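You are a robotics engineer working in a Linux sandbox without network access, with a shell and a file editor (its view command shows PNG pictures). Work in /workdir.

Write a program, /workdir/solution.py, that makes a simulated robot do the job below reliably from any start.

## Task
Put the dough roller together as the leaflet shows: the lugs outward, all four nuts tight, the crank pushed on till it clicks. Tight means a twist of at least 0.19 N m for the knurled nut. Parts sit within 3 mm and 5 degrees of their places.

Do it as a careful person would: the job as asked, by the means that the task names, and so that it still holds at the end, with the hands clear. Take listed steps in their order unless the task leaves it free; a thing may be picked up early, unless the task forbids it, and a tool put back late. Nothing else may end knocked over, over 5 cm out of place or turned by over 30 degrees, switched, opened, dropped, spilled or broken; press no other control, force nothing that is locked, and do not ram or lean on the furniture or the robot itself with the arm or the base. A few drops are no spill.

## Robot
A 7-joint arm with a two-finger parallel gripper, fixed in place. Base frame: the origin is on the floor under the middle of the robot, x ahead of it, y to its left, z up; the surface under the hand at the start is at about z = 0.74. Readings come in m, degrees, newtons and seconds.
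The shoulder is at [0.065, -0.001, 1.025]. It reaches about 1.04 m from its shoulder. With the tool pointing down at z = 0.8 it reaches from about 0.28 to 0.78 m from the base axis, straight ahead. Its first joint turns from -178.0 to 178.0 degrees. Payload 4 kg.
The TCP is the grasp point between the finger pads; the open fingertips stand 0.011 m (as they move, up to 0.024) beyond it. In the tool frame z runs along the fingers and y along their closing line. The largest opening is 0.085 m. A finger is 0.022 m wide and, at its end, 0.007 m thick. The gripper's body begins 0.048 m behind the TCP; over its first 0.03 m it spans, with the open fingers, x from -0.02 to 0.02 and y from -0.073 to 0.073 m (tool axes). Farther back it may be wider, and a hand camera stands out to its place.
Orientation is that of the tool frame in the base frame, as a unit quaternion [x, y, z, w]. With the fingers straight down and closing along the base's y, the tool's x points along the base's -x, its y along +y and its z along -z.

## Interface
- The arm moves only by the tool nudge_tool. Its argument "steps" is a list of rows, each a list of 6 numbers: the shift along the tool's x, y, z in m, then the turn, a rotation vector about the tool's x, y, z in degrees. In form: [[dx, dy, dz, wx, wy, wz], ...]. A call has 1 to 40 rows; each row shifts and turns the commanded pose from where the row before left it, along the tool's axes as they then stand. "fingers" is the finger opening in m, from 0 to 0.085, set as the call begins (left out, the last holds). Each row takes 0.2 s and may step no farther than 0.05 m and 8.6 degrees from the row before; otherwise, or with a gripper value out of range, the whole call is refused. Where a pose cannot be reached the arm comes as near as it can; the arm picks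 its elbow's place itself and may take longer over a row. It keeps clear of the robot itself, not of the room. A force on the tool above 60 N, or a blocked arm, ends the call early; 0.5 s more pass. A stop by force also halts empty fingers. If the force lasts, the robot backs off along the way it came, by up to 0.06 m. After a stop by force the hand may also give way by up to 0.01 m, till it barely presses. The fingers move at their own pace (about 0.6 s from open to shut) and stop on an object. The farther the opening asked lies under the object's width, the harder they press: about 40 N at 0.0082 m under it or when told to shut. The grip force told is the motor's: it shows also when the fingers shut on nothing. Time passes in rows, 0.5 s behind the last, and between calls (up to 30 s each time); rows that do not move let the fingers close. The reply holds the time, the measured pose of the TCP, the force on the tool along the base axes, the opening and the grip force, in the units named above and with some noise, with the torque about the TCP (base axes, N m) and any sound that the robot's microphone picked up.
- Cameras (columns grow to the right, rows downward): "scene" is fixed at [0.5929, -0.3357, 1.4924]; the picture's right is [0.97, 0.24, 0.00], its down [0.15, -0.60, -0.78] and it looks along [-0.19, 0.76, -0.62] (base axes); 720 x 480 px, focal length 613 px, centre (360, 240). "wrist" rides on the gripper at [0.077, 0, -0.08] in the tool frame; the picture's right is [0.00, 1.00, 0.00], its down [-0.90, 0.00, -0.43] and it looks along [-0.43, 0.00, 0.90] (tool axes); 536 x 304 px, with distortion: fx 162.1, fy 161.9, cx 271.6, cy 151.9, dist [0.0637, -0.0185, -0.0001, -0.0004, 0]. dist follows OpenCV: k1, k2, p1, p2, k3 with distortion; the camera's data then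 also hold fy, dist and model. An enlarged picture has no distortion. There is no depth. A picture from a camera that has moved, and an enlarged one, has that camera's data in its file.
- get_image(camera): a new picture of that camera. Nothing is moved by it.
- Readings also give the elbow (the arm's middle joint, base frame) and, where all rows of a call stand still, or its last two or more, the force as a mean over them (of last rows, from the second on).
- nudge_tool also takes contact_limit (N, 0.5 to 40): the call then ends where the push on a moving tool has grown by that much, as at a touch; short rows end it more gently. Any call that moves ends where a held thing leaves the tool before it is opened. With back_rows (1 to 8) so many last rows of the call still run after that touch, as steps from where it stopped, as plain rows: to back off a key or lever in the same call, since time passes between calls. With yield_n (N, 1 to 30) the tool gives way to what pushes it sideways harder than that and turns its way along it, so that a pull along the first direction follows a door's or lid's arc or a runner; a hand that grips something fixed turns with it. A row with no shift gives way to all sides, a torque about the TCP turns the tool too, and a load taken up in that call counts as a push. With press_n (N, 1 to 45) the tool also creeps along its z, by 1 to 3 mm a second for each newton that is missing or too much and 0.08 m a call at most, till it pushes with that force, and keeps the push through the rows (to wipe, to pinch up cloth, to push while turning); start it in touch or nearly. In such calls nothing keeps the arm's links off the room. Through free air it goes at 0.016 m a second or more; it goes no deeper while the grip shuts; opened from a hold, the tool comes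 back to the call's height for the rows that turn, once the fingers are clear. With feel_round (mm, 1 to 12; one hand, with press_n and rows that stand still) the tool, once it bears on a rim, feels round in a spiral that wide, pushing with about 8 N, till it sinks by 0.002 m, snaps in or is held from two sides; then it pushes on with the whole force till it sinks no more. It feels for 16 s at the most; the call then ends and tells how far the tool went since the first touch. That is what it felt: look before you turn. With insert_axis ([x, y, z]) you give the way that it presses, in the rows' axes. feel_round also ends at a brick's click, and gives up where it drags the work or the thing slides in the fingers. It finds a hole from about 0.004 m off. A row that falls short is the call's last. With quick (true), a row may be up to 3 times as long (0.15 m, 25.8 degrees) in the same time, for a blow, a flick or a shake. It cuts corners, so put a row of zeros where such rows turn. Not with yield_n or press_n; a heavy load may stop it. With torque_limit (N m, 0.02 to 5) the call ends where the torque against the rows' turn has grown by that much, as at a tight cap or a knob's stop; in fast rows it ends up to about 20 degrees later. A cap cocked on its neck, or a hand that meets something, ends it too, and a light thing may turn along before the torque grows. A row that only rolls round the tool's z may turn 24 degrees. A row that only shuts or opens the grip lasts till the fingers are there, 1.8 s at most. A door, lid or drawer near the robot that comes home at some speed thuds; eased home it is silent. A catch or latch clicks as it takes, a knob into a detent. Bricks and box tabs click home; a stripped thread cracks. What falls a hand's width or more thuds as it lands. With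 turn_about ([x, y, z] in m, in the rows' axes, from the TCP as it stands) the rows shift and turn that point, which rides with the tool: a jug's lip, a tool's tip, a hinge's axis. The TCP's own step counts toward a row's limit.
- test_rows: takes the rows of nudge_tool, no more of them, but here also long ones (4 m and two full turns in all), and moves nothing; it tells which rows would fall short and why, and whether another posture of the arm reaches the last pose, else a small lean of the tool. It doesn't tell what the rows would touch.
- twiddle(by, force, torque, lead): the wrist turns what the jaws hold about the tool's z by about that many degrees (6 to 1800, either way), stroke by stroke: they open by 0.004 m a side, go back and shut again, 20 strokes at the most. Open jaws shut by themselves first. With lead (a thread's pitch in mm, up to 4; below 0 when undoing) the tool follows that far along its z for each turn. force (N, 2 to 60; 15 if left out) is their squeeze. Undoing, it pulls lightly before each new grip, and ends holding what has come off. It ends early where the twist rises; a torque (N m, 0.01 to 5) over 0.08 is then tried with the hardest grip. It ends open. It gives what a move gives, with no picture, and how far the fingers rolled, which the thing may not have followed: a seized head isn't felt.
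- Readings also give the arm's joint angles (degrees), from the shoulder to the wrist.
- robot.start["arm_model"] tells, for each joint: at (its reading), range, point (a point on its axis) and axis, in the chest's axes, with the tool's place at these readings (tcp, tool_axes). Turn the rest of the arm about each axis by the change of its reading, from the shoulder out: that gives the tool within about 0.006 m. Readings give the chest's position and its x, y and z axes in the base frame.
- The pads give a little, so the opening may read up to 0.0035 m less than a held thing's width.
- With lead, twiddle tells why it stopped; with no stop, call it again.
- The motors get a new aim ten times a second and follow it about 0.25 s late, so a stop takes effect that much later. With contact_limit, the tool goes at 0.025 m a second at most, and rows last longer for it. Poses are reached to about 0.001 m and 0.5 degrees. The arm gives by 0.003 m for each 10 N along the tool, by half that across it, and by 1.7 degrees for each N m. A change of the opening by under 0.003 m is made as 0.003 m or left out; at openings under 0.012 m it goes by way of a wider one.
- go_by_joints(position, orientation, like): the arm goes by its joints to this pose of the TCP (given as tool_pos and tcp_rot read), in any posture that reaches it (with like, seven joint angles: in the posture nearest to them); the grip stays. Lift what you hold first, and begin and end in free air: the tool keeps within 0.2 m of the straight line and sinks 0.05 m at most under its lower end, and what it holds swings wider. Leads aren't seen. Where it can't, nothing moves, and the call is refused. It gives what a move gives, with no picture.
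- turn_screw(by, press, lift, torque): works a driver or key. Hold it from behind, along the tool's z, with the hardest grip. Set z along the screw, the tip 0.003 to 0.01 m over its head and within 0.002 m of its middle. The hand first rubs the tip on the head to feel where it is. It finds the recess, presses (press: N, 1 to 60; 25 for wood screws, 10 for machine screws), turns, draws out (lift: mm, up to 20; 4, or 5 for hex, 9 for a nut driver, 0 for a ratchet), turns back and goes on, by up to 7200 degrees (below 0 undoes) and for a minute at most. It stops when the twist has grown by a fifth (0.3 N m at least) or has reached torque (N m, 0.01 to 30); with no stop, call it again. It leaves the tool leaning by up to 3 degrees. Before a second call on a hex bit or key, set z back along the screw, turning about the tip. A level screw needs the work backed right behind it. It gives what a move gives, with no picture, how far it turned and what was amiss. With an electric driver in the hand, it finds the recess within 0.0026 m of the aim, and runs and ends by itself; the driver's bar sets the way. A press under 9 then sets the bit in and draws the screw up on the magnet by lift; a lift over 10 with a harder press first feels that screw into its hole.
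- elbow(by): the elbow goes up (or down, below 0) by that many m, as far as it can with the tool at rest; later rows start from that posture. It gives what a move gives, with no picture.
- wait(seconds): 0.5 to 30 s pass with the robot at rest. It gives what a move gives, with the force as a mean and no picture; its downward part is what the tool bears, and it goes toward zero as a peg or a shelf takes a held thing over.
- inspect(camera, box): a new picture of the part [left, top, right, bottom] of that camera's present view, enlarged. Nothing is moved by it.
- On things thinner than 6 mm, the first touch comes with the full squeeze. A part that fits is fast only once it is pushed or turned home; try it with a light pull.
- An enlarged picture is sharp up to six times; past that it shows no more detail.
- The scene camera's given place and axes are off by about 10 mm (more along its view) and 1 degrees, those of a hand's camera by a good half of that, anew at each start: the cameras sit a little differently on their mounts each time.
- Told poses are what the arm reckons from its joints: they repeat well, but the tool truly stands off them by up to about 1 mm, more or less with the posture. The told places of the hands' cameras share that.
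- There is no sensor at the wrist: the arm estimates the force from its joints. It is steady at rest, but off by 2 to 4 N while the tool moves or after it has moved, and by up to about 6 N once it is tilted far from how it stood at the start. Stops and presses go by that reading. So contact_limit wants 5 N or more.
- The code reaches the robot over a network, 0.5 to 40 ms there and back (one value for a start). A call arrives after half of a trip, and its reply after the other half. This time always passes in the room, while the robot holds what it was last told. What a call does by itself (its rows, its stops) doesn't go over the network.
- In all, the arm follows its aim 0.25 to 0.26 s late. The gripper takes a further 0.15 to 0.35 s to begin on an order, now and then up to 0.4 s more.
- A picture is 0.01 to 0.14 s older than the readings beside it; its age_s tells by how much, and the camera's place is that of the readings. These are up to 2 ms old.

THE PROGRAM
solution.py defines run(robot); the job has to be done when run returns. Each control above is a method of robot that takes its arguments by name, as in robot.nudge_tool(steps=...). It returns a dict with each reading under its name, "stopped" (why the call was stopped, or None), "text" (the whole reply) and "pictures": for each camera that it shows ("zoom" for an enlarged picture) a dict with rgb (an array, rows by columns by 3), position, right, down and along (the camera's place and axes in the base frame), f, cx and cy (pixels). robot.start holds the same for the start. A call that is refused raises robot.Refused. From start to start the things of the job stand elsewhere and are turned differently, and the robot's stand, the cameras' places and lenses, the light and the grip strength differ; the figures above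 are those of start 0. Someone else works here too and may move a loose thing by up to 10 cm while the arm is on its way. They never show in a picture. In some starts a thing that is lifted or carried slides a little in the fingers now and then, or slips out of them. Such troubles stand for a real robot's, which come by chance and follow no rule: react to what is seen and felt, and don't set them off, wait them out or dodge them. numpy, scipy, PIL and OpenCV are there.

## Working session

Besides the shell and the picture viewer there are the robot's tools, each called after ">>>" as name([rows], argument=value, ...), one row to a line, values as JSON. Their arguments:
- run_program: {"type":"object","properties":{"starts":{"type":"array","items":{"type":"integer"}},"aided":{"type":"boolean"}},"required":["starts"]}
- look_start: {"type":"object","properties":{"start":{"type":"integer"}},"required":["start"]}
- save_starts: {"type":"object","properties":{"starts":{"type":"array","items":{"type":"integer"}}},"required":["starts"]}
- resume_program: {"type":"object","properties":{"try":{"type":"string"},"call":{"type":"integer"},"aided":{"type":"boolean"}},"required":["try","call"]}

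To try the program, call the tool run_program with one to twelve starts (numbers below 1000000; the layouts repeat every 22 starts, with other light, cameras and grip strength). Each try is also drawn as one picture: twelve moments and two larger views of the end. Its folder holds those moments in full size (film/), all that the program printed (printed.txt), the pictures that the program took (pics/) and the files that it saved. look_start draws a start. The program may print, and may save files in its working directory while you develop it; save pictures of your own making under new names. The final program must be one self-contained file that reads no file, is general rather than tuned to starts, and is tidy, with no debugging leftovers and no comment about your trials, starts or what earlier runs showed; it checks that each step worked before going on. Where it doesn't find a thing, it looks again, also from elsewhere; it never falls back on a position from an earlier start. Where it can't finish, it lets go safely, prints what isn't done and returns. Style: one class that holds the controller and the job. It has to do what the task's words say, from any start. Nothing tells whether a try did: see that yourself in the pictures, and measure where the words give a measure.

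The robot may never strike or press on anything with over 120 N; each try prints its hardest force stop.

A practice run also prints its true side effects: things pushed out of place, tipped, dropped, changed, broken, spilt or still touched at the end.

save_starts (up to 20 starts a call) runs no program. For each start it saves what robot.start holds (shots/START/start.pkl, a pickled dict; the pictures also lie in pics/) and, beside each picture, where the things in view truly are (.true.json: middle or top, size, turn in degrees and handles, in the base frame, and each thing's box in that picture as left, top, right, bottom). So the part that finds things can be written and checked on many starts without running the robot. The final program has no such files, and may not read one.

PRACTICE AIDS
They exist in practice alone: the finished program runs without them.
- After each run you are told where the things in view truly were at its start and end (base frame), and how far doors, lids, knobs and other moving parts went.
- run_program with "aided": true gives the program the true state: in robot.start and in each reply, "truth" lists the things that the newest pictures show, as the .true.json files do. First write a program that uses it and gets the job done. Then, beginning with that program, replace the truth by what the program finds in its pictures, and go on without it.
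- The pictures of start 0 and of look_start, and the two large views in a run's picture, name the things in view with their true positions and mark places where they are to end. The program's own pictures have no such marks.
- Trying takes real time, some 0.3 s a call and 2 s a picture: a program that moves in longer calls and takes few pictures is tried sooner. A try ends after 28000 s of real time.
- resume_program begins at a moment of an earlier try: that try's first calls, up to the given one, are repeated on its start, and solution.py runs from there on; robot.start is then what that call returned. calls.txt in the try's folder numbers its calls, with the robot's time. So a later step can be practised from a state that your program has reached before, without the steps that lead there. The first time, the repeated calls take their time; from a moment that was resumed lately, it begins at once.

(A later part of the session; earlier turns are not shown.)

>>> run_program(starts=[2002,2008,2009,2010,2011,2012,2013,2014,2015,2016,2017,2018], aided=true)

```text
start 2002: the program ran to its end; ended at 2167 s after 786 calls; force stops 0; side effects: none; picture: runs/029_start2002/film.png
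truly, at the start (base frame, m): brass bush middle [0.563, 0.406, 0.75], turned 95.0 degrees; brass bush middle [0.557, 0.205, 0.75], turned 8.0 degrees; spacer block middle [0.369, 0.274, 0.763], turned -120.0 degrees; spacer block middle [0.744, 0.236, 0.763], turned -78.0 degrees; pressure block middle [0.545, 0.551, 0.75], turned -15.0 degrees; pressure block middle [0.622, 0.45, 0.75], turned 163.0 degrees; driving roller middle [0.141, 0.631, 0.774], turned -135.0 degrees; idle roller middle [0.192, 0.708, 0.774], turned -135.0 degrees; bearing bridge middle [0.035, 0.529, 0.746], turned -127.0 degrees; bearing bridge middle [0.26, 0.752, 0.746], turned -173.0 degrees; knurled nut middle [0.232, 0.379, 0.748], turned 83.0 degrees; knurled nut middle [0.149, 0.52, 0.748], turned 146.0 degrees; knurled nut middle [0.316, 0.332, 0.748], turned 157.0 degrees; knurled nut middle [0.208, 0.481, 0.748], turned 118.0 degrees; crank middle [0.693, 0.392, 0.752], turned 45.0 degrees
truly, at the end (base frame, m): brass bush middle [0.457, 0.377, 0.82], turned -45.0 degrees; spacer block middle [0.457, 0.377, 0.853], turned -45.0 degrees; pressure block middle [0.457, 0.377, 0.886], turned -45.0 degrees; pressure block middle [0.307, 0.528, 0.886], turned 135.0 degrees; driving roller middle [0.394, 0.44, 0.829], turned -135.0 degrees; idle roller middle [0.382, 0.452, 0.875], turned -135.0 degrees; bearing bridge middle [0.451, 0.383, 0.902], turned 135.0 degrees; bearing bridge middle [0.313, 0.521, 0.902], turned 135.0 degrees; knurled nut middle [0.293, 0.501, 0.916], turned 175.0 degrees; knurled nut middle [0.471, 0.404, 0.916], turned 163.0 degrees; knurled nut middle [0.43, 0.363, 0.916], turned -167.0 degrees; knurled nut middle [0.334, 0.542, 0.916], turned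 167.0 degrees; crank middle [0.509, 0.333, 0.797], turned 45.0 degrees
[178|58] bush: the bush has left the fingers
[303|86] spacer: the spacer has left the fingers
[562|137] nut: the nut has left the fingers
[730|164] crank: the crank has left the fingers
[785|178] The dough roller is put together.
[786|178] END wall 2225 cpu 163 fitted 15 clock 2166.6

start 2008: the program ran to its end; ended at 2045 s after 689 calls; force stops 0; side effects: none; picture: runs/029_start2008/film.png
truly, at the start (base frame, m): brass bush middle [0.144, -0.35, 0.75], turned 144.0 degrees; brass bush middle [0.104, -0.769, 0.75], turned 15.0 degrees; spacer block middle [0.37, -0.62, 0.763], turned 142.0 degrees; spacer block middle [0.067, -0.632, 0.763], turned -43.0 degrees; pressure block middle [-0.033, -0.488, 0.75], turned -20.0 degrees; pressure block middle [0.081, -0.508, 0.75], turned -155.0 degrees; driving roller middle [0.514, -0.2, 0.774], turned 131.0 degrees; idle roller middle [0.587, -0.256, 0.774], turned 131.0 degrees; bearing bridge middle [0.508, -0.016, 0.746], turned -62.0 degrees; bearing bridge middle [0.503, -0.438, 0.746], turned 129.0 degrees; knurled nut middle [0.464, -0.126, 0.748], turned -147.0 degrees; knurled nut middle [0.317, -0.163, 0.748], turned 86.0 degrees; knurled nut middle [0.142, -0.587, 0.748], turned -179.0 degrees; knurled nut middle [0.335, -0.216, 0.748], turned -128.0 degrees; crank middle [0.349, -0.728, 0.752], turned -38.0 degrees
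truly, at the end (base frame, m): brass bush middle [0.236, -0.527, 0.82], turned -135.0 degrees; spacer block middle [0.236, -0.528, 0.853], turned -135.0 degrees; pressure block middle [0.237, -0.528, 0.886], turned -135.0 degrees; pressure block middle [0.387, -0.377, 0.886], turned 45.0 degrees; driving roller middle [0.299, -0.465, 0.829], turned 135.0 degrees; idle roller middle [0.312, -0.452, 0.875], turned 135.0 degrees; bearing bridge middle [0.243, -0.521, 0.902], turned -135.0 degrees; bearing bridge middle [0.381, -0.384, 0.902], turned -135.0 degrees; knurled nut middle [0.263, -0.542, 0.916], turned -147.0 degrees; knurled nut middle [0.359, -0.363, 0.916], turned 119.0 degrees; knurled nut middle [0.222, -0.501, 0.916], turned -115.0 degrees; knurled nut middle [0.4, -0.404, 0.916], turned -96.0 degrees; crank middle [0.193, -0.58, 0.797], turned -45.0 degrees
[479|118] nut: the fingers did not close on the nut as they should
[688|155] The dough roller is put together.
[689|155] END wall 2181 cpu 110 fitted 15 clock 2044.8

start 2009: the program ran to its end; ended at 2078 s after 645 calls; force stops 0; side effects: none; picture: runs/029_start2009/film.png
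truly, at the start (base frame, m): brass bush middle [0.394, -0.589, 0.75], turned -128.0 degrees; brass bush middle [0.349, -0.7, 0.75], turned 14.0 degrees; spacer block middle [0.321, -0.288, 0.763], turned 175.0 degrees; spacer block middle [0.603, -0.366, 0.763], turned 18.0 degrees; pressure block middle [0.701, -0.37, 0.75], turned 131.0 degrees; pressure block middle [0.619, -0.427, 0.75], turned 173.0 degrees; driving roller middle [0.423, 0.074, 0.774], turned 172.0 degrees; idle roller middle [0.515, 0.08, 0.774], turned 172.0 degrees; bearing bridge middle [0.26, -0.222, 0.746], turned -2.0 degrees; bearing bridge middle [0.325, -0.028, 0.746], turned 19.0 degrees; knurled nut middle [0.529, -0.084, 0.748], turned -81.0 degrees; knurled nut middle [0.395, -0.418, 0.748], turned -158.0 degrees; knurled nut middle [0.382, -0.303, 0.748], turned -90.0 degrees; knurled nut middle [0.315, -0.419, 0.748], turned 164.0 degrees; crank middle [0.506, -0.566, 0.752], turned 37.0 degrees
truly, at the end (base frame, m): brass bush middle [0.49, -0.144, 0.82], turned 90.0 degrees; brass bush middle [0.49, -0.356, 0.82], turned -90.0 degrees; spacer block middle [0.49, -0.144, 0.853], turned 89.0 degrees; spacer block middle [0.49, -0.356, 0.853], turned -90.0 degrees; pressure block middle [0.49, -0.356, 0.886], turned -90.0 degrees; pressure block middle [0.49, -0.144, 0.886], turned 90.0 degrees; driving roller middle [0.49, -0.268, 0.829], turned -180.0 degrees; idle roller middle [0.49, -0.25, 0.875], turned -180.0 degrees; bearing bridge middle [0.489, -0.347, 0.902], turned 90.0 degrees; bearing bridge middle [0.491, -0.153, 0.902], turned -90.0 degrees; knurled nut middle [0.519, -0.347, 0.916], turned -79.0 degrees; knurled nut middle [0.461, -0.153, 0.916],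 turned -83.0 degrees; knurled nut middle [0.519, -0.153, 0.916], turned 80.0 degrees; knurled nut middle [0.461, -0.347, 0.916], turned -118.0 degrees; crank middle [0.494, -0.425, 0.797], turned 0.0 degrees
[644|142] The dough roller is put together.
[645|142] END wall 2353 cpu 117 fitted 15 clock 2077.6

start 2010: the program ran to its end; ended at 2473 s after 883 calls; force stops 0; side effects: none; picture: runs/029_start2010/film.png
truly, at the start (base frame, m): brass bush middle [0.633, 0.058, 0.75], turned 110.0 degrees; brass bush middle [0.36, 0.166, 0.75], turned 122.0 degrees; spacer block middle [0.496, 0.113, 0.763], turned -16.0 degrees; spacer block middle [0.568, -0.006, 0.763], turned 67.0 degrees; pressure block middle [0.639, 0.383, 0.75], turned -32.0 degrees; pressure block middle [0.557, 0.19, 0.75], turned -55.0 degrees; driving roller middle [0.273, 0.569, 0.774], turned -132.0 degrees; idle roller middle [0.319, 0.648, 0.774], turned -132.0 degrees; bearing bridge middle [0.178, 0.47, 0.746], turned -74.0 degrees; bearing bridge middle [0.241, 0.271, 0.746], turned 47.0 degrees; knurled nut middle [0.538, 0.412, 0.748], turned -121.0 degrees; knurled nut middle [0.51, 0.486, 0.748], turned 109.0 degrees; knurled nut middle [0.502, 0.017, 0.748], turned 138.0 degrees; crank middle [0.757, 0.165, 0.752], turned 12.0 degrees
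truly, at the end (base frame, m): brass bush middle [0.528, 0.236, 0.82], turned -45.0 degrees; brass bush middle [0.378, 0.386, 0.82], turned 135.0 degrees; spacer block middle [0.378, 0.386, 0.853], turned 135.0 degrees; spacer block middle [0.528, 0.236, 0.853], turned -45.0 degrees; pressure block middle [0.528, 0.236, 0.886], turned -45.0 degrees; pressure block middle [0.378, 0.387, 0.886], turned 135.0 degrees; driving roller middle [0.466, 0.299, 0.829], turned -135.0 degrees; idle roller middle [0.453, 0.312, 0.875], turned -135.0 degrees; bearing bridge middle [0.522, 0.243, 0.902], turned 135.0 degrees; bearing bridge middle [0.384, 0.38, 0.902], turned 135.0 degrees; knurled nut middle [0.542, 0.263, 0.916], turned -48.0 degrees; knurled nut middle [0.501, 0.222, 0.916], turned 39.0 degrees; knurled nut middle [0.364, 0.359, 0.916], turned 105.0 degrees; knurled nut middle [0.405, 0.4, 0.916], turned -116.0 degrees; crank middle [0.579, 0.19, 0.797], turned 45.0 degrees
[79|35] bush: the bush has left the fingers
[420|112] pressure block: the pressure block has left the fingers
[563|146] bridge: the bridge has left the fingers
[882|208] The dough roller is put together.
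[883|208] END wall 2520 cpu 205 fitted 15 clock 2473.0

start 2011: the program ran to its end; ended at 2020 s after 656 calls; force stops 0; side effects: none; picture: runs/029_start2011/film.png
truly, at the start (base frame, m): brass bush middle [0.33, 0.316, 0.75], turned -89.0 degrees; brass bush middle [0.663, -0.033, 0.75], turned 20.0 degrees; spacer block middle [0.446, 0.006, 0.763], turned -166.0 degrees; spacer block middle [0.76, 0.237, 0.763], turned 79.0 degrees; pressure block middle [0.314, 0.181, 0.75], turned -129.0 degrees; pressure block middle [0.475, 0.125, 0.75], turned 48.0 degrees; driving roller middle [0.406, 0.613, 0.774], turned -177.0 degrees; idle roller middle [0.495, 0.636, 0.774], turned -177.0 degrees; bearing bridge middle [0.304, 0.785, 0.746], turned 154.0 degrees; bearing bridge middle [0.31, 0.565, 0.746], turned -64.0 degrees; knurled nut middle [0.352, 0.117, 0.748], turned 71.0 degrees; knurled nut middle [0.673, 0.293, 0.748], turned -176.0 degrees; knurled nut middle [0.639, 0.173, 0.748], turned -116.0 degrees; knurled nut middle [0.374, 0.44, 0.748], turned -122.0 degrees; crank middle [0.573, 0.017, 0.752], turned 1.0 degrees
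truly, at the end (base frame, m): brass bush middle [0.44, 0.406, 0.82], turned 90.0 degrees; brass bush middle [0.44, 0.194, 0.82], turned -90.0 degrees; spacer block middle [0.44, 0.406, 0.853], turned 90.0 degrees; spacer block middle [0.44, 0.194, 0.853], turned -90.0 degrees; pressure block middle [0.44, 0.406, 0.886], turned 90.0 degrees; pressure block middle [0.44, 0.194, 0.886], turned -90.0 degrees; driving roller middle [0.441, 0.282, 0.829], turned -180.0 degrees; idle roller middle [0.44, 0.299, 0.875], turned 180.0 degrees; bearing bridge middle [0.44, 0.202, 0.902], turned 90.0 degrees; bearing bridge middle [0.441, 0.398, 0.902], turned -90.0 degrees; knurled nut middle [0.411, 0.397, 0.916], turned 159.0 degrees; knurled nut middle [0.469, 0.397, 0.916], turned -113.0 degrees; knurled nut middle [0.411, 0.203, 0.916], turned -57.0 degrees; knurled nut middle [0.469, 0.203, 0.916], turned 133.0 degrees; crank middle [0.444, 0.125, 0.797], turned 0.0 degrees
[655|150] The dough roller is put together.
[656|150] END wall 2217 cpu 130 fitted 15 clock 2020.3

start 2012: the program ran to its end; ended at 1983 s after 670 calls; force stops 0; side effects: none; picture: runs/029_start2012/film.png
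truly, at the start (base frame, m): brass bush middle [0.458, -0.601, 0.75], turned 147.0 degrees; brass bush middle [0.253, -0.62, 0.75], turned -77.0 degrees; spacer block middle [0.331, -0.401, 0.763], turned -167.0 degrees; spacer block middle [0.334, -0.509, 0.763], turned 58.0 degrees; pressure block middle [0.564, -0.552, 0.75], turned 160.0 degrees; pressure block middle [0.258, -0.464, 0.75], turned 87.0 degrees; driving roller middle [0.399, -0.092, 0.774], turned 178.0 degrees; idle roller middle [0.489, -0.076, 0.774], turned 178.0 degrees; bearing bridge middle [0.256, -0.039, 0.746], turned -111.0 degrees; bearing bridge middle [0.265, -0.322, 0.746], turned 80.0 degrees; knurled nut middle [0.297, 0.071, 0.748], turned 1.0 degrees; knurled nut middle [0.532, -0.245, 0.748], turned 30.0 degrees; knurled nut middle [0.323, -0.593, 0.748], turned 167.0 degrees; crank middle [0.499, -0.71, 0.752], turned 8.0 degrees; roller cradle middle [0.443, -0.074, 0.758], turned -92.0 degrees
truly, at the end (base frame, m): brass bush middle [0.44, -0.506, 0.82], turned -90.0 degrees; spacer block middle [0.44, -0.506, 0.853], turned -90.0 degrees; pressure block middle [0.44, -0.506, 0.886], turned -90.0 degrees; pressure block middle [0.44, -0.294, 0.886], turned 90.0 degrees; driving roller middle [0.44, -0.418, 0.829], turned -180.0 degrees; idle roller middle [0.44, -0.4, 0.875], turned -180.0 degrees; bearing bridge middle [0.44, -0.497, 0.902], turned 90.0 degrees; bearing bridge middle [0.441, -0.302, 0.902], turned 90.0 degrees; knurled nut middle [0.469, -0.497, 0.916], turned -17.0 degrees; knurled nut middle [0.469, -0.303, 0.916], turned 4.0 degrees; knurled nut middle [0.411, -0.497, 0.916], turned -12.0 degrees; knurled nut middle [0.411, -0.303, 0.916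], turned -123.0 degrees; crank middle [0.444, -0.575, 0.797], turned 0.0 degrees
[669|151] The dough roller is put together.
[670|151] END wall 2014 cpu 150 fitted 15 clock 1983.2

start 2013: the program ran to its end; ended at 2476 s after 827 calls; force stops 0; side effects: none; picture: runs/029_start2013/film.png
truly, at the start (base frame, m): brass bush middle [0.644, 0.016, 0.75], turned 162.0 degrees; brass bush middle [0.404, 0.219, 0.75], turned -79.0 degrees; spacer block middle [0.594, 0.143, 0.763], turned -25.0 degrees; spacer block middle [0.624, 0.264, 0.763], turned 70.0 degrees; pressure block middle [0.886, 0.343, 0.75], turned 96.0 degrees; pressure block middle [0.516, 0.207, 0.75], turned 116.0 degrees; driving roller middle [0.198, 0.572, 0.774], turned -135.0 degrees; idle roller middle [0.248, 0.649, 0.774], turned -135.0 degrees; bearing bridge middle [0.105, 0.518, 0.746], turned -152.0 degrees; bearing bridge middle [0.401, 0.601, 0.746], turned -107.0 degrees; knurled nut middle [0.494, 0.543, 0.748], turned -36.0 degrees; knurled nut middle [0.058, 0.471, 0.748], turned -152.0 degrees; knurled nut middle [0.493, 0.143, 0.748], turned 20.0 degrees; knurled nut middle [0.599, 0.329, 0.748], turned -116.0 degrees; crank middle [0.73, 0.323, 0.752], turned 67.0 degrees
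truly, at the end (base frame, m): brass bush middle [0.527, 0.306, 0.82], turned -45.0 degrees; spacer block middle [0.527, 0.307, 0.853], turned -45.0 degrees; pressure block middle [0.528, 0.307, 0.886], turned -45.0 degrees; pressure block middle [0.377, 0.457, 0.886], turned 135.0 degrees; driving roller middle [0.466, 0.369, 0.829], turned -135.0 degrees; idle roller middle [0.453, 0.382, 0.875], turned -135.0 degrees; bearing bridge middle [0.521, 0.312, 0.902], turned 135.0 degrees; bearing bridge middle [0.383, 0.451, 0.902], turned -45.0 degrees; knurled nut middle [0.542, 0.334, 0.916], turned -125.0 degrees; knurled nut middle [0.364, 0.43, 0.916], turned -138.0 degrees; knurled nut middle [0.405, 0.471, 0.916], turned 114.0 degrees; knurled nut middle [0.501, 0.293, 0.916], turned -22.0 degrees; crank middle [0.577, 0.258, 0.796], turned 46.0 degrees
[317|80] pressure block: the pressure block has left the fingers
[397|100] pressure block: the pressure block has left the fingers
[479|117] bridge: the bridge has left the fingers
[769|164] crank: the crank has left the fingers
[826|177] The dough roller is put together.
[827|177] END wall 2626 cpu 179 fitted 15 clock 2476.2

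start 2014: the program ran to its end; ended at 2611 s after 993 calls; force stops 0; side effects: none; picture: runs/029_start2014/film.png
truly, at the start (base frame, m): brass bush middle [0.656, -0.064, 0.75], turned 2.0 degrees; brass bush middle [0.564, 0.186, 0.75], turned -161.0 degrees; spacer block middle [0.693, 0.221, 0.763], turned 7.0 degrees; spacer block middle [0.623, 0.413, 0.763], turned -22.0 degrees; pressure block middle [0.587, 0.271, 0.75], turned -164.0 degrees; pressure block middle [0.656, 0.099, 0.75], turned -103.0 degrees; driving roller middle [0.154, 0.562, 0.774], turned -141.0 degrees; idle roller middle [0.212, 0.634, 0.774], turned -141.0 degrees; bearing bridge middle [0.24, 0.241, 0.746], turned -110.0 degrees; bearing bridge middle [0.297, 0.301, 0.746], turned -151.0 degrees; knurled nut middle [0.43, 0.52, 0.748], turned -58.0 degrees; knurled nut middle [0.351, 0.528, 0.748], turned -115.0 degrees; knurled nut middle [0.579, 0.488, 0.748], turned -63.0 degrees; knurled nut middle [0.495, 0.175, 0.748], turned 44.0 degrees; crank middle [0.734, 0.36, 0.752], turned 27.0 degrees
truly, at the end (base frame, m): brass bush middle [0.492, 0.271, 0.82], turned -45.0 degrees; brass bush middle [0.343, 0.422, 0.82], turned 135.0 degrees; spacer block middle [0.492, 0.272, 0.853], turned -45.0 degrees; spacer block middle [0.342, 0.422, 0.853], turned 135.0 degrees; pressure block middle [0.343, 0.421, 0.886], turned 135.0 degrees; pressure block middle [0.492, 0.271, 0.886], turned -45.0 degrees; driving roller middle [0.43, 0.334, 0.829], turned -135.0 degrees; idle roller middle [0.417, 0.347, 0.875], turned -135.0 degrees; bearing bridge middle [0.487, 0.278, 0.902], turned -45.0 degrees; bearing bridge middle [0.349, 0.416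, 0.902], turned 135.0 degrees; knurled nut middle [0.465, 0.257, 0.916], turned -13.0 degrees; knurled nut middle [0.369, 0.435, 0.916], turned -58.0 degrees; knurled nut middle [0.506, 0.298, 0.916], turned 94.0 degrees; knurled nut middle [0.328, 0.394, 0.916], turned 134.0 degrees; crank middle [0.543, 0.225, 0.797], turned 45.0 degrees
[380|98] bridge: the bridge has left the fingers
[418|106] bridge: the bridge has left the fingers
[523|128] nut: the nut has left the fingers
[992|236] Not finished: no crank was found that could be taken. Still to fit: 1 x crank
[993|236] END wall 2679 cpu 208 fitted 14 clock 2611.0

start 2015: the program ran to its end; ended at 2152 s after 743 calls; force stops 0; side effects: none; picture: runs/029_start2015/film.png
truly, at the start (base frame, m): brass bush middle [0.411, 0.009, 0.75], turned -165.0 degrees; brass bush middle [0.595, -0.231, 0.75], turned -89.0 degrees; spacer block middle [0.752, 0.15, 0.763], turned 56.0 degrees; spacer block middle [0.734, -0.083, 0.763], turned -152.0 degrees; pressure block middle [0.772, 0.014, 0.75], turned -29.0 degrees; pressure block middle [0.841, -0.239, 0.75], turned 89.0 degrees; driving roller middle [0.495, 0.274, 0.774], turned -166.0 degrees; idle roller middle [0.578, 0.314, 0.774], turned -166.0 degrees; bearing bridge middle [0.374, 0.242, 0.746], turned 31.0 degrees; bearing bridge middle [0.722, 0.342, 0.746], turned -26.0 degrees; knurled nut middle [0.419, 0.464, 0.748], turned 145.0 degrees; knurled nut middle [0.364, 0.445, 0.748], turned -175.0 degrees; knurled nut middle [0.413, -0.298, 0.748], turned -84.0 degrees; knurled nut middle [0.621, -0.117, 0.748], turned -15.0 degrees; crank middle [0.718, -0.207, 0.752], turned 32.0 degrees
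truly, at the end (base frame, m): brass bush middle [0.59, 0.156, 0.82], turned 90.0 degrees; brass bush middle [0.59, -0.056, 0.82], turned -90.0 degrees; spacer block middle [0.59, -0.056, 0.853], turned -90.0 degrees; spacer block middle [0.59, 0.156, 0.853], turned 90.0 degrees; pressure block middle [0.59, 0.156, 0.886], turned 90.0 degrees; pressure block middle [0.59, -0.056, 0.886], turned -90.0 degrees; driving roller middle [0.59, 0.032, 0.829], turned 180.0 degrees; idle roller middle [0.591, 0.049, 0.875], turned -180.0 degrees; bearing bridge middle [0.59, -0.048, 0.902], turned -90.0 degrees; bearing bridge middle [0.591, 0.147, 0.902], turned -90.0 degrees; knurled nut middle [0.619, 0.147, 0.916], turned 149.0 degrees; knurled nut middle [0.561, 0.147, 0.916], turned -174.0 degrees; knurled nut middle [0.561, -0.047, 0.916], turned 8.0 degrees; knurled nut middle [0.619, -0.047, 0.916], turned -134.0 degrees; crank middle [0.595, -0.125, 0.797], turned 0.0 degrees
[89|44] bush: the fingers did not close on the bush as they should
[268|86] spacer: the spacer has left the fingers
[632|155] nut: the nut has left the fingers
[742|175] The dough roller is put together.
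[743|175] END wall 2317 cpu 148 fitted 15 clock 2151.7

start 2016: the program ran to its end; ended at 2059 s after 666 calls; force stops 0; side effects: none; picture: runs/029_start2016/film.png
truly, at the start (base frame, m): brass bush middle [0.695, -0.124, 0.75], turned -178.0 degrees; brass bush middle [0.713, 0.173, 0.75], turned 87.0 degrees; spacer block middle [0.674, 0.236, 0.763], turned 160.0 degrees; spacer block middle [0.626, -0.024, 0.763], turned 173.0 degrees; pressure block middle [0.639, 0.074, 0.75], turned -170.0 degrees; pressure block middle [0.6, 0.135, 0.75], turned -69.0 degrees; driving roller middle [0.283, 0.555, 0.774], turned -139.0 degrees; idle roller middle [0.338, 0.629, 0.774], turned -139.0 degrees; bearing bridge middle [0.086, 0.586, 0.746], turned 42.0 degrees; bearing bridge middle [0.266, 0.344, 0.746], turned -8.0 degrees; knurled nut middle [0.461, 0.2, 0.748], turned 130.0 degrees; knurled nut middle [0.373, 0.183, 0.748], turned -89.0 degrees; knurled nut middle [0.484, 0.485, 0.748], turned 32.0 degrees; knurled nut middle [0.36, 0.391, 0.748], turned 47.0 degrees; crank middle [0.815, 0.336, 0.752], turned 48.0 degrees; roller cradle middle [0.304, 0.599, 0.758], turned -49.0 degrees
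truly, at the end (base frame, m): brass bush middle [0.599, 0.236, 0.82], turned -45.0 degrees; spacer block middle [0.598, 0.237, 0.853], turned -45.0 degrees; pressure block middle [0.599, 0.236, 0.886], turned -45.0 degrees; driving roller middle [0.536, 0.299, 0.829], turned -135.0 degrees; idle roller middle [0.523, 0.311, 0.875], turned -135.0 degrees; bearing bridge middle [0.593, 0.242, 0.902], turned -45.0 degrees; bearing bridge middle [0.454, 0.38, 0.902], turned -45.0 degrees; knurled nut middle [0.571, 0.222, 0.916], turned -137.0 degrees; knurled nut middle [0.612, 0.263, 0.916], turned -42.0 degrees; knurled nut middle [0.475, 0.4, 0.916], turned 40.0 degrees; knurled nut middle [0.434, 0.359, 0.916], turned 96.0 degrees; crank middle [0.651, 0.191, 0.797], turned 45.0 degrees
[665|144] The dough roller is put together.
[666|144] END wall 2174 cpu 121 fitted 15 clock 2059.2

start 2017: the program ran to its end; ended at 2377 s after 1013 calls; force stops 0; side effects: roller nut3 on the floor; picture: runs/029_start2017/film.png
truly, at the start (base frame, m): brass bush middle [0.57, -0.14, 0.75], turned -81.0 degrees; brass bush middle [0.433, -0.332, 0.75], turned -18.0 degrees; spacer block middle [0.355, -0.112, 0.763], turned -9.0 degrees; spacer block middle [0.449, -0.053, 0.763], turned -70.0 degrees; pressure block middle [0.406, -0.237, 0.75], turned 57.0 degrees; pressure block middle [0.613, -0.065, 0.75], turned 117.0 degrees; driving roller middle [0.538, 0.426, 0.774], turned 161.0 degrees; idle roller middle [0.629, 0.414, 0.774], turned 161.0 degrees; bearing bridge middle [0.394, 0.565, 0.746], turned 14.0 degrees; bearing bridge middle [0.445, 0.262, 0.746], turned -86.0 degrees; knurled nut middle [0.519, 0.257, 0.748],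 turned -87.0 degrees; knurled nut middle [0.441, 0.094, 0.748], turned 5.0 degrees; knurled nut middle [0.385, 0.126, 0.748], turned -173.0 degrees; knurled nut middle [0.759, 0.068, 0.748], turned -101.0 degrees; crank middle [0.718, -0.191, 0.752], turned -3.0 degrees
truly, at the end (base frame, m): brass bush middle [0.54, 0.206, 0.82], turned 90.0 degrees; brass bush middle [0.54, -0.006, 0.82], turned -90.0 degrees; spacer block middle [0.54, -0.006, 0.853], turned -90.0 degrees; spacer block middle [0.54, 0.206, 0.853], turned 90.0 degrees; pressure block middle [0.54, 0.206, 0.886], turned 90.0 degrees; pressure block middle [0.54, -0.006, 0.886], turned -90.0 degrees; driving roller middle [0.54, 0.081, 0.829], turned 0.0 degrees; idle roller middle [0.54, 0.101, 0.875], turned 180.0 degrees; bearing bridge middle [0.54, 0.003, 0.902], turned -90.0 degrees; bearing bridge middle [0.54, 0.198, 0.902], turned -90.0 degrees; knurled nut middle [0.511, 0.003, 0.916], turned -100.0 degrees; knurled nut middle [0.569, 0.197, 0.916], turned -83.0 degrees; knurled nut middle [0.511, 0.197, 0.916], turned -114.0 degrees; crank middle [0.718, -0.191, 0.752], turned -3.0 degrees
[127|47] bush: the bush has left the fingers
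[529|136] nut: the nut has left the fingers
[630|155] nut: the nut has left the fingers
[668|165] nut: the nut has left the fingers
[1012|272] Not finished: no nut was found that could be taken. Still to fit: 1 x nut, 1 x crank
[1013|272] END wall 2365 cpu 174 fitted 13 clock 2376.6

start 2018: the program ran to its end; ended at 1976 s after 649 calls; force stops 0; side effects: none; picture: runs/029_start2018/film.png
truly, at the start (base frame, m): brass bush middle [-0.011, -0.678, 0.75], turned -90.0 degrees; brass bush middle [0.226, -0.32, 0.75], turned 43.0 degrees; spacer block middle [0.169, -0.785, 0.763], turned 89.0 degrees; spacer block middle [0.095, -0.327, 0.763], turned 119.0 degrees; pressure block middle [0.159, -0.402, 0.75], turned 82.0 degrees; pressure block middle [-0.014, -0.326, 0.75], turned 78.0 degrees; driving roller middle [0.624, -0.477, 0.774], turned 74.0 degrees; idle roller middle [0.618, -0.569, 0.774], turned 74.0 degrees; bearing bridge middle [0.328, -0.339, 0.746], turned -77.0 degrees; bearing bridge middle [0.66, -0.354, 0.746], turned -74.0 degrees; knurled nut middle [0.481, -0.286, 0.748], turned -119.0 degrees; knurled nut middle [0.211, -0.414, 0.748], turned -10.0 degrees; knurled nut middle [0.242, -0.587, 0.748], turned -54.0 degrees; knurled nut middle [0.024, -0.456, 0.748], turned -113.0 degrees; crank middle [0.044, -0.554, 0.752], turned -62.0 degrees; roller cradle middle [0.63, -0.525, 0.758], turned 164.0 degrees
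truly, at the end (base frame, m): brass bush middle [0.244, -0.49, 0.82], turned 180.0 degrees; spacer block middle [0.244, -0.49, 0.853], turned 180.0 degrees; pressure block middle [0.456, -0.49, 0.886], turned 0.0 degrees; pressure block middle [0.244, -0.49, 0.886], turned 180.0 degrees; driving roller middle [0.333, -0.49, 0.829], turned 90.0 degrees; idle roller middle [0.35, -0.49, 0.875], turned 90.0 degrees; bearing bridge middle [0.447, -0.491, 0.902], turned 180.0 degrees; bearing bridge middle [0.252, -0.491, 0.902], turned 179.0 degrees; knurled nut middle [0.447, -0.519, 0.916], turned -85.0 degrees; knurled nut middle [0.253, -0.461, 0.916], turned -93.0 degrees; knurled nut middle [0.253, -0.519, 0.916], turned 119.0 degrees; knurled nut middle [0.447, -0.461, 0.916], turned -21.0 degrees; crank middle [0.176, -0.494, 0.797], turned -90.0 degrees
[361|88] bridge: the fingers did not close on the bridge as they should
[648|133] The dough roller is put together.
[649|133] END wall 2033 cpu 126 fitted 15 clock 1976.0
```

```bash
cd /workdir; grep -n -A40 "choose crank" runs/029_start2014/log.txt | head -48 | cut -c1-270; echo; grep -n -B6 -A9 "nut has left" runs/029_start2017/log.txt | cut -c1-270
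```

```text
424:[768|172] choose crank STAGE w8 cost 24 at [163.1, 215.5, 12.1] yaw -18.1 tilt 0.0 lean 10>-108 j4 31 j7 -3 3.3s
425-[773|174] recognise 1 ('driving roller', 'idle roller') [-217.0, 353.0, 15.0] [[0.26, 0.24, 0.18], [0.3, 0.21, 0.2]] -> None 0.8s
426-[774|175] recognise 1 ('nut',) [-219.0, 317.0, 15.0] [[0.15, 0.0]] -> None 0.0s
427-[777|176] sight_lying True [0.78, 0.78] [162.9, 216.9, 14.1] yaw -18.0 tilt 0.0 err [0.3, 0.8, 1.5] yaw -63.0 vs 27.0 tilt 90
428-[782|177] sight_held share 0.51 0.55 213 moved [-1.4, -0.1, 1.2] 0.3 0.3s [162.3, 216.4, 53.9] yaw -18.1 tilt 0.3 err [-0.5, 0.8, 0.1] yaw -63.1 vs 27.0 tilt 90
429-[782|177] route 24 0.1s [30.0, 72.0, 0.0, 26.0, 0.0, 72.0, -3.0] [10.0, 35.0, 0.0, 104.0, -0.0, 30.0, 0.0]
430-[785|177] carried t 7.0 j [10.0, 35.0, 0.0, 104.0, -1.0, 30.0, 1.0] miss [0.0003, 0.2266]
431-[787|177]    . nudge_tool 10 {'contact_limit': 6.0} t 2282.3 F [1.3, -2.9, 1.2] T [0.46, 0.2, -0.04] op 0.008 32.6 j [10.0, 42.0, 1.0, 106.0, -1.0, 22.0, 1.0] | stopped in row 10: touch
432-[789|177] set down crank [245.6, -102.1, 12.0] yaw -34.9 tilt 0.0 lean 10>-125 j4 106 j7 -0 kept True
433:[789|177] choose crank seat w24 cost 18 at [245.6, -102.1, 12.0] yaw -34.9 tilt 0.0 lean 10>-35 j4 101 j7 -72 2.1s
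434-[794|179] recognise 1 ('driving roller', 'idle roller') [224.0, -351.0, 15.0] [[0.27, 0.23, 0.15], [0.29, 0.26, 0.24]] -> None 0.7s
435-[797|180] sight_lying True [0.74, 0.74] [245.5, -101.8, 12.8] yaw -35.1 tilt 0.0 err [-0.1, -0.2, 0.4] yaw -80.2 vs 10.0 tilt 90
436-[802|181] sight_held share 0.6 0.6 346 moved [-0.2, 0.0, 0.7] -0.0 0.3s [246.8, -102.1, 53.0] yaw -35.3 tilt 0.4 err [-0.5, -0.4, -0.8] yaw -80.3 vs 10.0 tilt 90
437-[802|181] route 22 0.1s [5.0, 39.0, 0.0, 100.0, -15.0, 43.0, -75.0] [21.0, 41.0, 0.0, 81.0, -10.0, 63.0, -61.0]
438-[805|181]    . elbow j [16.0, 42.0, -9.0, 81.0, -4.0, 61.0, -66.0] -> [16.0, 42.0, -9.0, 81.0, -4.0, 61.0, -66.0] tool moved [-0.1, -0.1, -0.4] None
439-[807|181]    . elbow j [16.0, 41.0, -9.0, 81.0, -4.0, 62.0, -66.0] -> [16.0, 41.0, -9.0, 80.0, -4.0, 62.0, -66.0] tool moved [0.0, 0.0, -0.5] None
440-[807|181] carried t 8.2 j [16.0, 41.0, -9.0, 80.0, -4.0, 62.0, -66.0] miss [0.0009, 0.4168]
441-[809|182] sight_held share 0.55 0.56 345 moved [0.4, -0.1, -0.6] -0.3 0.4s [152.5, 0.1, 90.0] yaw -0.0 tilt 0.3 err [0.5, 0.3, 0.4] yaw -45.1 vs 45.0 tilt 90
442-[809|182] sight_frame share 0.56 70 x [-0.44, 0.2, -0.05, -0.02, -0.01, 0.01]
443-[810|182] settled [-0.36, -0.12, 0.09] 0.21 lean 10>0 j4 83 j7 -61
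444-[810|182] short 19.64 off [19.64, -0.12, 0.09] F [0.0, -0.3, 0.4]
445-[811|182] short 2.03 off [2.03, 0.22, -0.21] F [2.4, -1.8, 1.5]
446-[812|182]    . nudge_tool 12 {'contact_limit': 8.0} t 2326.6 F [0.1, -2.5, 1.1] T [0.13, -0.41, -0.05] op 0.0236 31.8 j [19.0, 42.0, -8.0, 84.0, -4.0, 57.0, -68.0] | heard: snap / stopped in row 9: touch
447-[813|182]    . nudge_tool 10 {'contact_limit': 6.0} t 2328.6 F [-0.7, -1.7, 1.3] T [0.11, -0.3, -0.09] op 0.0236 31.7 j [18.0, 43.0, -8.0, 84.0, -4.0, 58.0, -67.0] | stopped in row 7: touch
448-[813|182] short 2.59 off [2.59, 0.5, 0.19] F [0.7, -1.7, 1.3]
449-[814|182]    . nudge_tool 16 {'contact_limit': 12.0} t 2331.6 F [0.3, -2.3, 1.2] T [0.23, -0.28, -0.18] op 0.024 31.8 j [19.0, 42.0, -8.0, 84.0, -4.0, 57.0, -68.0] | stopped in row 12: touch
450-[818|183] sight_frame share 0.46 257 x [-0.45, -0.2, 0.07, -0.21, 0.04, 0.11]
451-[818|183] sight_seated crank [0.26, 0.17, 0.16, 0.17, 0.13] None
452-[818|183] search ['crank'] mishap False
453-[824|185] recognise 1 ('driving roller', 'idle roller') [-661.0, 31.0, 15.0] [[0.27, 0.26, 0.16], [0.31, 0.27, 0.26]] -> None 0.8s
454-[824|185] scan 0 -> 0 missing ['crank']
455-[828|186] scan 0 -> 0 missing ['crank']
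456-[833|188] recognise 1 ('driving roller', 'idle roller') [-203.0, 350.0, 15.0] [[0.29, 0.26, 0.23], [0.31, 0.29, 0.28]] -> None 0.7s
457-[834|189] recognise 1 ('nut',) [184.0, 445.0, 15.0] [[0.11, 0.0]] -> None 0.0s
458-[834|189] scan 0 -> 0 missing ['crank']
459-[838|190] scan 0 -> 0 missing ['crank']
460-[843|192] recognise 1 ('nut',) [-90.0, 445.0, 15.0] [[0.13, 0.0]] -> None 0.0s
461-[844|193] recognise 1 ('nut',) [29.0, 443.0, 15.0] [[0.11, 0.0]] -> None 0.0s
462-[845|194] recognise 1 ('nut',) [134.0, 443.0, 15.0] [[0.1, 0.0]] -> None 0.0s
463-[845|194] scan 0 -> 0 missing ['crank']
464-[850|196] recognise 1 ('nut',) [138.0, 448.0, 15.0] [[0.13, 0.0]] -> None 0.0s
465-[850|196] scan 0 -> 0 missing ['crank']
466-[855|198] recognise 1 ('driving roller', 'idle roller') [-676.0, -59.0, 15.0] [[0.28, 0.27, 0.26], [0.29, 0.28, 0.27]] -> None 0.7s
467-[856|199] recognise 1 ('spacer',) [-664.0, 88.0, 15.0] [[0.2, 0.18, 0.14]] -> None 0.1s
468-[856|199] scan 0 -> 0 missing ['crank']
469-[860|200] scan 0 -> 0 missing ['crank']
470-[864|201] scan 0 -> 0 missing ['crank']
471-[867|202] scan 0 -> 0 missing ['crank']

317-[513|132] choose nut seat w26 cost 1 at [33.0, 218.8, 0.2] yaw 89.7 tilt 0.1 lean 0>-112 j4 34 j7 -6 1.6s
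318-[518|134] recognise 1 ('driving roller', 'idle roller') [-139.0, 296.0, 15.0] [[0.38, 0.37, 0.24], [0.51, 0.39, 0.21]] -> None 0.6s
319-[521|135] sight_lying True [0.59, 0.59] [31.8, 219.4, 1.0] yaw 88.9 tilt 0.1 err [0.3, 0.1, 0.3] yaw -1.2 vs -101.0 tilt 0
320-[526|136] sight_held share 0.73 0.75 165 moved [0.3, -0.1, 0.9] 0.8 0.1s [32.0, 220.0, 41.8] yaw 89.8 tilt 0.9 err [0.9, -0.1, 0.0] yaw -0.3 vs -101.0 tilt 0
321-[526|136] route 34 0.3s [5.0, 69.0, 0.0, 30.0, -0.0, 80.0, -6.0] [1.0, 23.0, 0.0, 89.0, 1.0, 68.0, 73.0]
322-[528|136]    . nudge_tool 10 {} t 1398.7 F [2.2, 0.9, -1.2] T [-0.3, 0.43, 0.06] op 0.0 29.9 j [-17.0, 45.0, -13.0, 79.0, 12.0, 57.0, 57.0] | stopped in row 10: the held thing left the tool
323:[529|136] !! nut: the nut has left the fingers
324-[531|136] search ['nut'] mishap [196.0, 66.0, 0.0]
325-[535|137] scan 3 -> 3 missing ['nut']
326-[552|143] recognise 3 ['nut'] [211.0, 78.0, 18.0] [[0.62, 0.62, 0.62]] -> ('nut', '[202.3, 79.7, 12.2] yaw 81.3 tilt 89.4', 'err [0.1, -0.0, -1.4] yaw -8.8 vs -9.0 tilt 90') 1.7s
327-[552|143] searched; unfound set() [('leaflet', '[-321.6, 197.8, 0.6] yaw -3.8 tilt 0.0'), ('cradle', '[-329.0, 45.6, 0.1] yaw -19.4 tilt 0.1')]
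328-[552|143] choose nut STAGE w26 cost 8 at [-156.5, -21.5, 0.1] yaw 90.8 tilt 0.1 lean 10>151 j4 77 j7 25 8.0s
329-[557|145] recognise 1 ('nut',) [45.0, 437.0, 15.0] [[0.1, 0.0]] -> None 0.0s
330-[560|146] sight_lying True [0.63, 0.63] [-156.8, -21.7, -0.3] yaw 88.9 tilt 0.1 err [-0.4, 0.1, -0.8] yaw -1.2 vs -87.0 tilt 0
331-[565|147] sight_held share 0.74 0.74 157 moved [-0.2, -0.3, 0.6] -0.4 0.2s [-156.4, -22.0, 11.7] yaw 90.9 tilt 0.4 err [-0.7, -0.2, -0.7] yaw 0.8 vs -87.0 tilt 0
332-[565|147] route 65 2.3s [32.0, 52.0, 0.0, 77.0, 6.0, 60.0, 25.0] [-41.0, 46.0, 0.0, 81.0, 0.0, 63.0, 0.0]
--
370-[617|152] sight_seated nut [0.71, 0.71, 0.2, 0.23, 0.24] ([0.2, -0.07, -0.45], 0.83, 'err [-0.1, 0.1, -1.0] yaw 14.9 vs -100.0 tilt 0')
371-[617|152] == fitted nut clock 1750.8
372-[617|152] choose nut STAGE w26 cost 24 at [202.3, 79.7, 12.2] yaw 81.3 tilt 89.4 lean 50>-5 j4 57 j7 -50 1.9s
373-[622|154] recognise 1 ('nut',) [152.0, 435.0, 15.0] [[0.16, 0.0]] -> None 0.0s
374-[625|155] sight_lying True [0.66, 0.68] [201.7, 78.9, 12.8] yaw 84.1 tilt 89.4 err [-0.2, 0.5, -0.9] yaw -6.0 vs -9.0 tilt 90
375-[629|155]    . nudge_tool 5 {} t 1771.5 F [4.8, 1.6, -4.9] T [0.53, 0.41, 0.73] op 0.0 29.9 j [-34.0, 67.0, 0.0, 58.0, -42.0, 86.0, -52.0] | stopped in row 5: the held thing left the tool
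376:[630|155] !! nut: the nut has left the fingers
377-[631|155] search ['nut'] mishap [227.0, 77.0, 0.0]
378-[635|156] scan 2 -> 2 missing ['nut']
379-[652|162] recognise 3 ['nut'] [263.0, -78.0, 14.0] [[0.62, 0.62, 0.61]] -> ('nut', '[255.5, -81.0, 12.3] yaw 111.2 tilt 89.7', 'err [0.4, 0.4, -1.2] yaw 21.1 vs 21.0 tilt 90') 1.8s
380-[652|162] searched; unfound set() [('leaflet', '[-321.6, 197.8, 0.6] yaw -3.8 tilt 0.0'), ('cradle', '[-329.0, 45.6, 0.1] yaw -19.4 tilt 0.1')]
381-[652|162] choose nut STAGE w26 cost 24 at [255.5, -81.0, 12.3] yaw 111.2 tilt 89.7 lean 50>16 j4 64 j7 -16 2.1s
382-[659|164] sight_lying True [0.64, 0.64] [255.8, -81.5, 13.1] yaw 114.0 tilt 89.7 err [0.3, 0.3, -0.4] yaw 23.9 vs 21.0 tilt 90
383-[664|165] sight_held share 0.77 0.78 105 moved [-0.7, -0.3, 0.8] -0.4 0.2s [254.6, -81.3, 53.8] yaw 111.5 tilt 90.1 err [-0.8, 1.4, 0.2] yaw 21.5 vs 21.0 tilt 90
384-[664|165] route None 0.0s [-41.0, 65.0, 0.0, 64.0, -25.0, 95.0, -18.0] [40.0, 35.0, 0.0, 136.0, 24.0, -32.0, -6.0]
385-[667|165]    . nudge_tool 19 {} t 1842.1 F [3.2, 3.1, -2.2] T [-0.24, 0.25, 0.31] op 0.0 29.6 j [24.0, 8.0, -17.0, 123.0, -45.0, 15.0, 60.0] | heard: thud / stopped in row 7: the held thing left the tool
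386-[668|165]    . nudge_tool 1 {'fingers': 0.026} t 1843.2 F [4.0, 2.3, -2.4] T [-0.13, 0.34, 0.43] op 0.0259 0.2 j [24.0, 8.0, -17.0, 123.0, -44.0, 15.0, 60.0] | heard: thud, thud
387:[668|165] !! nut: the nut has left the fingers
388-[669|165] search ['nut'] mishap [-261.0, -157.0, -0.0]
389-[673|166] scan 2 -> 2 missing ['nut']
390-[677|167] scan 2 -> 2 missing ['nut']
391-[679|167] REFUSED go_by_joints it found no way there; nothing moved
392-[681|167] REFUSED go_by_joints it found no way there; nothing moved
393-[683|167] REFUSED go_by_joints it found no way there; nothing moved
394-[684|167] REFUSED go_by_joints it found no way there; nothing moved
395-[686|167] REFUSED go_by_joints it found no way there; nothing moved
396-[696|171] recognise 2 ['nut'] [-190.0, -276.0, 10.0] [[0.08, 0.08, 0.08]] -> None 1.4s
```

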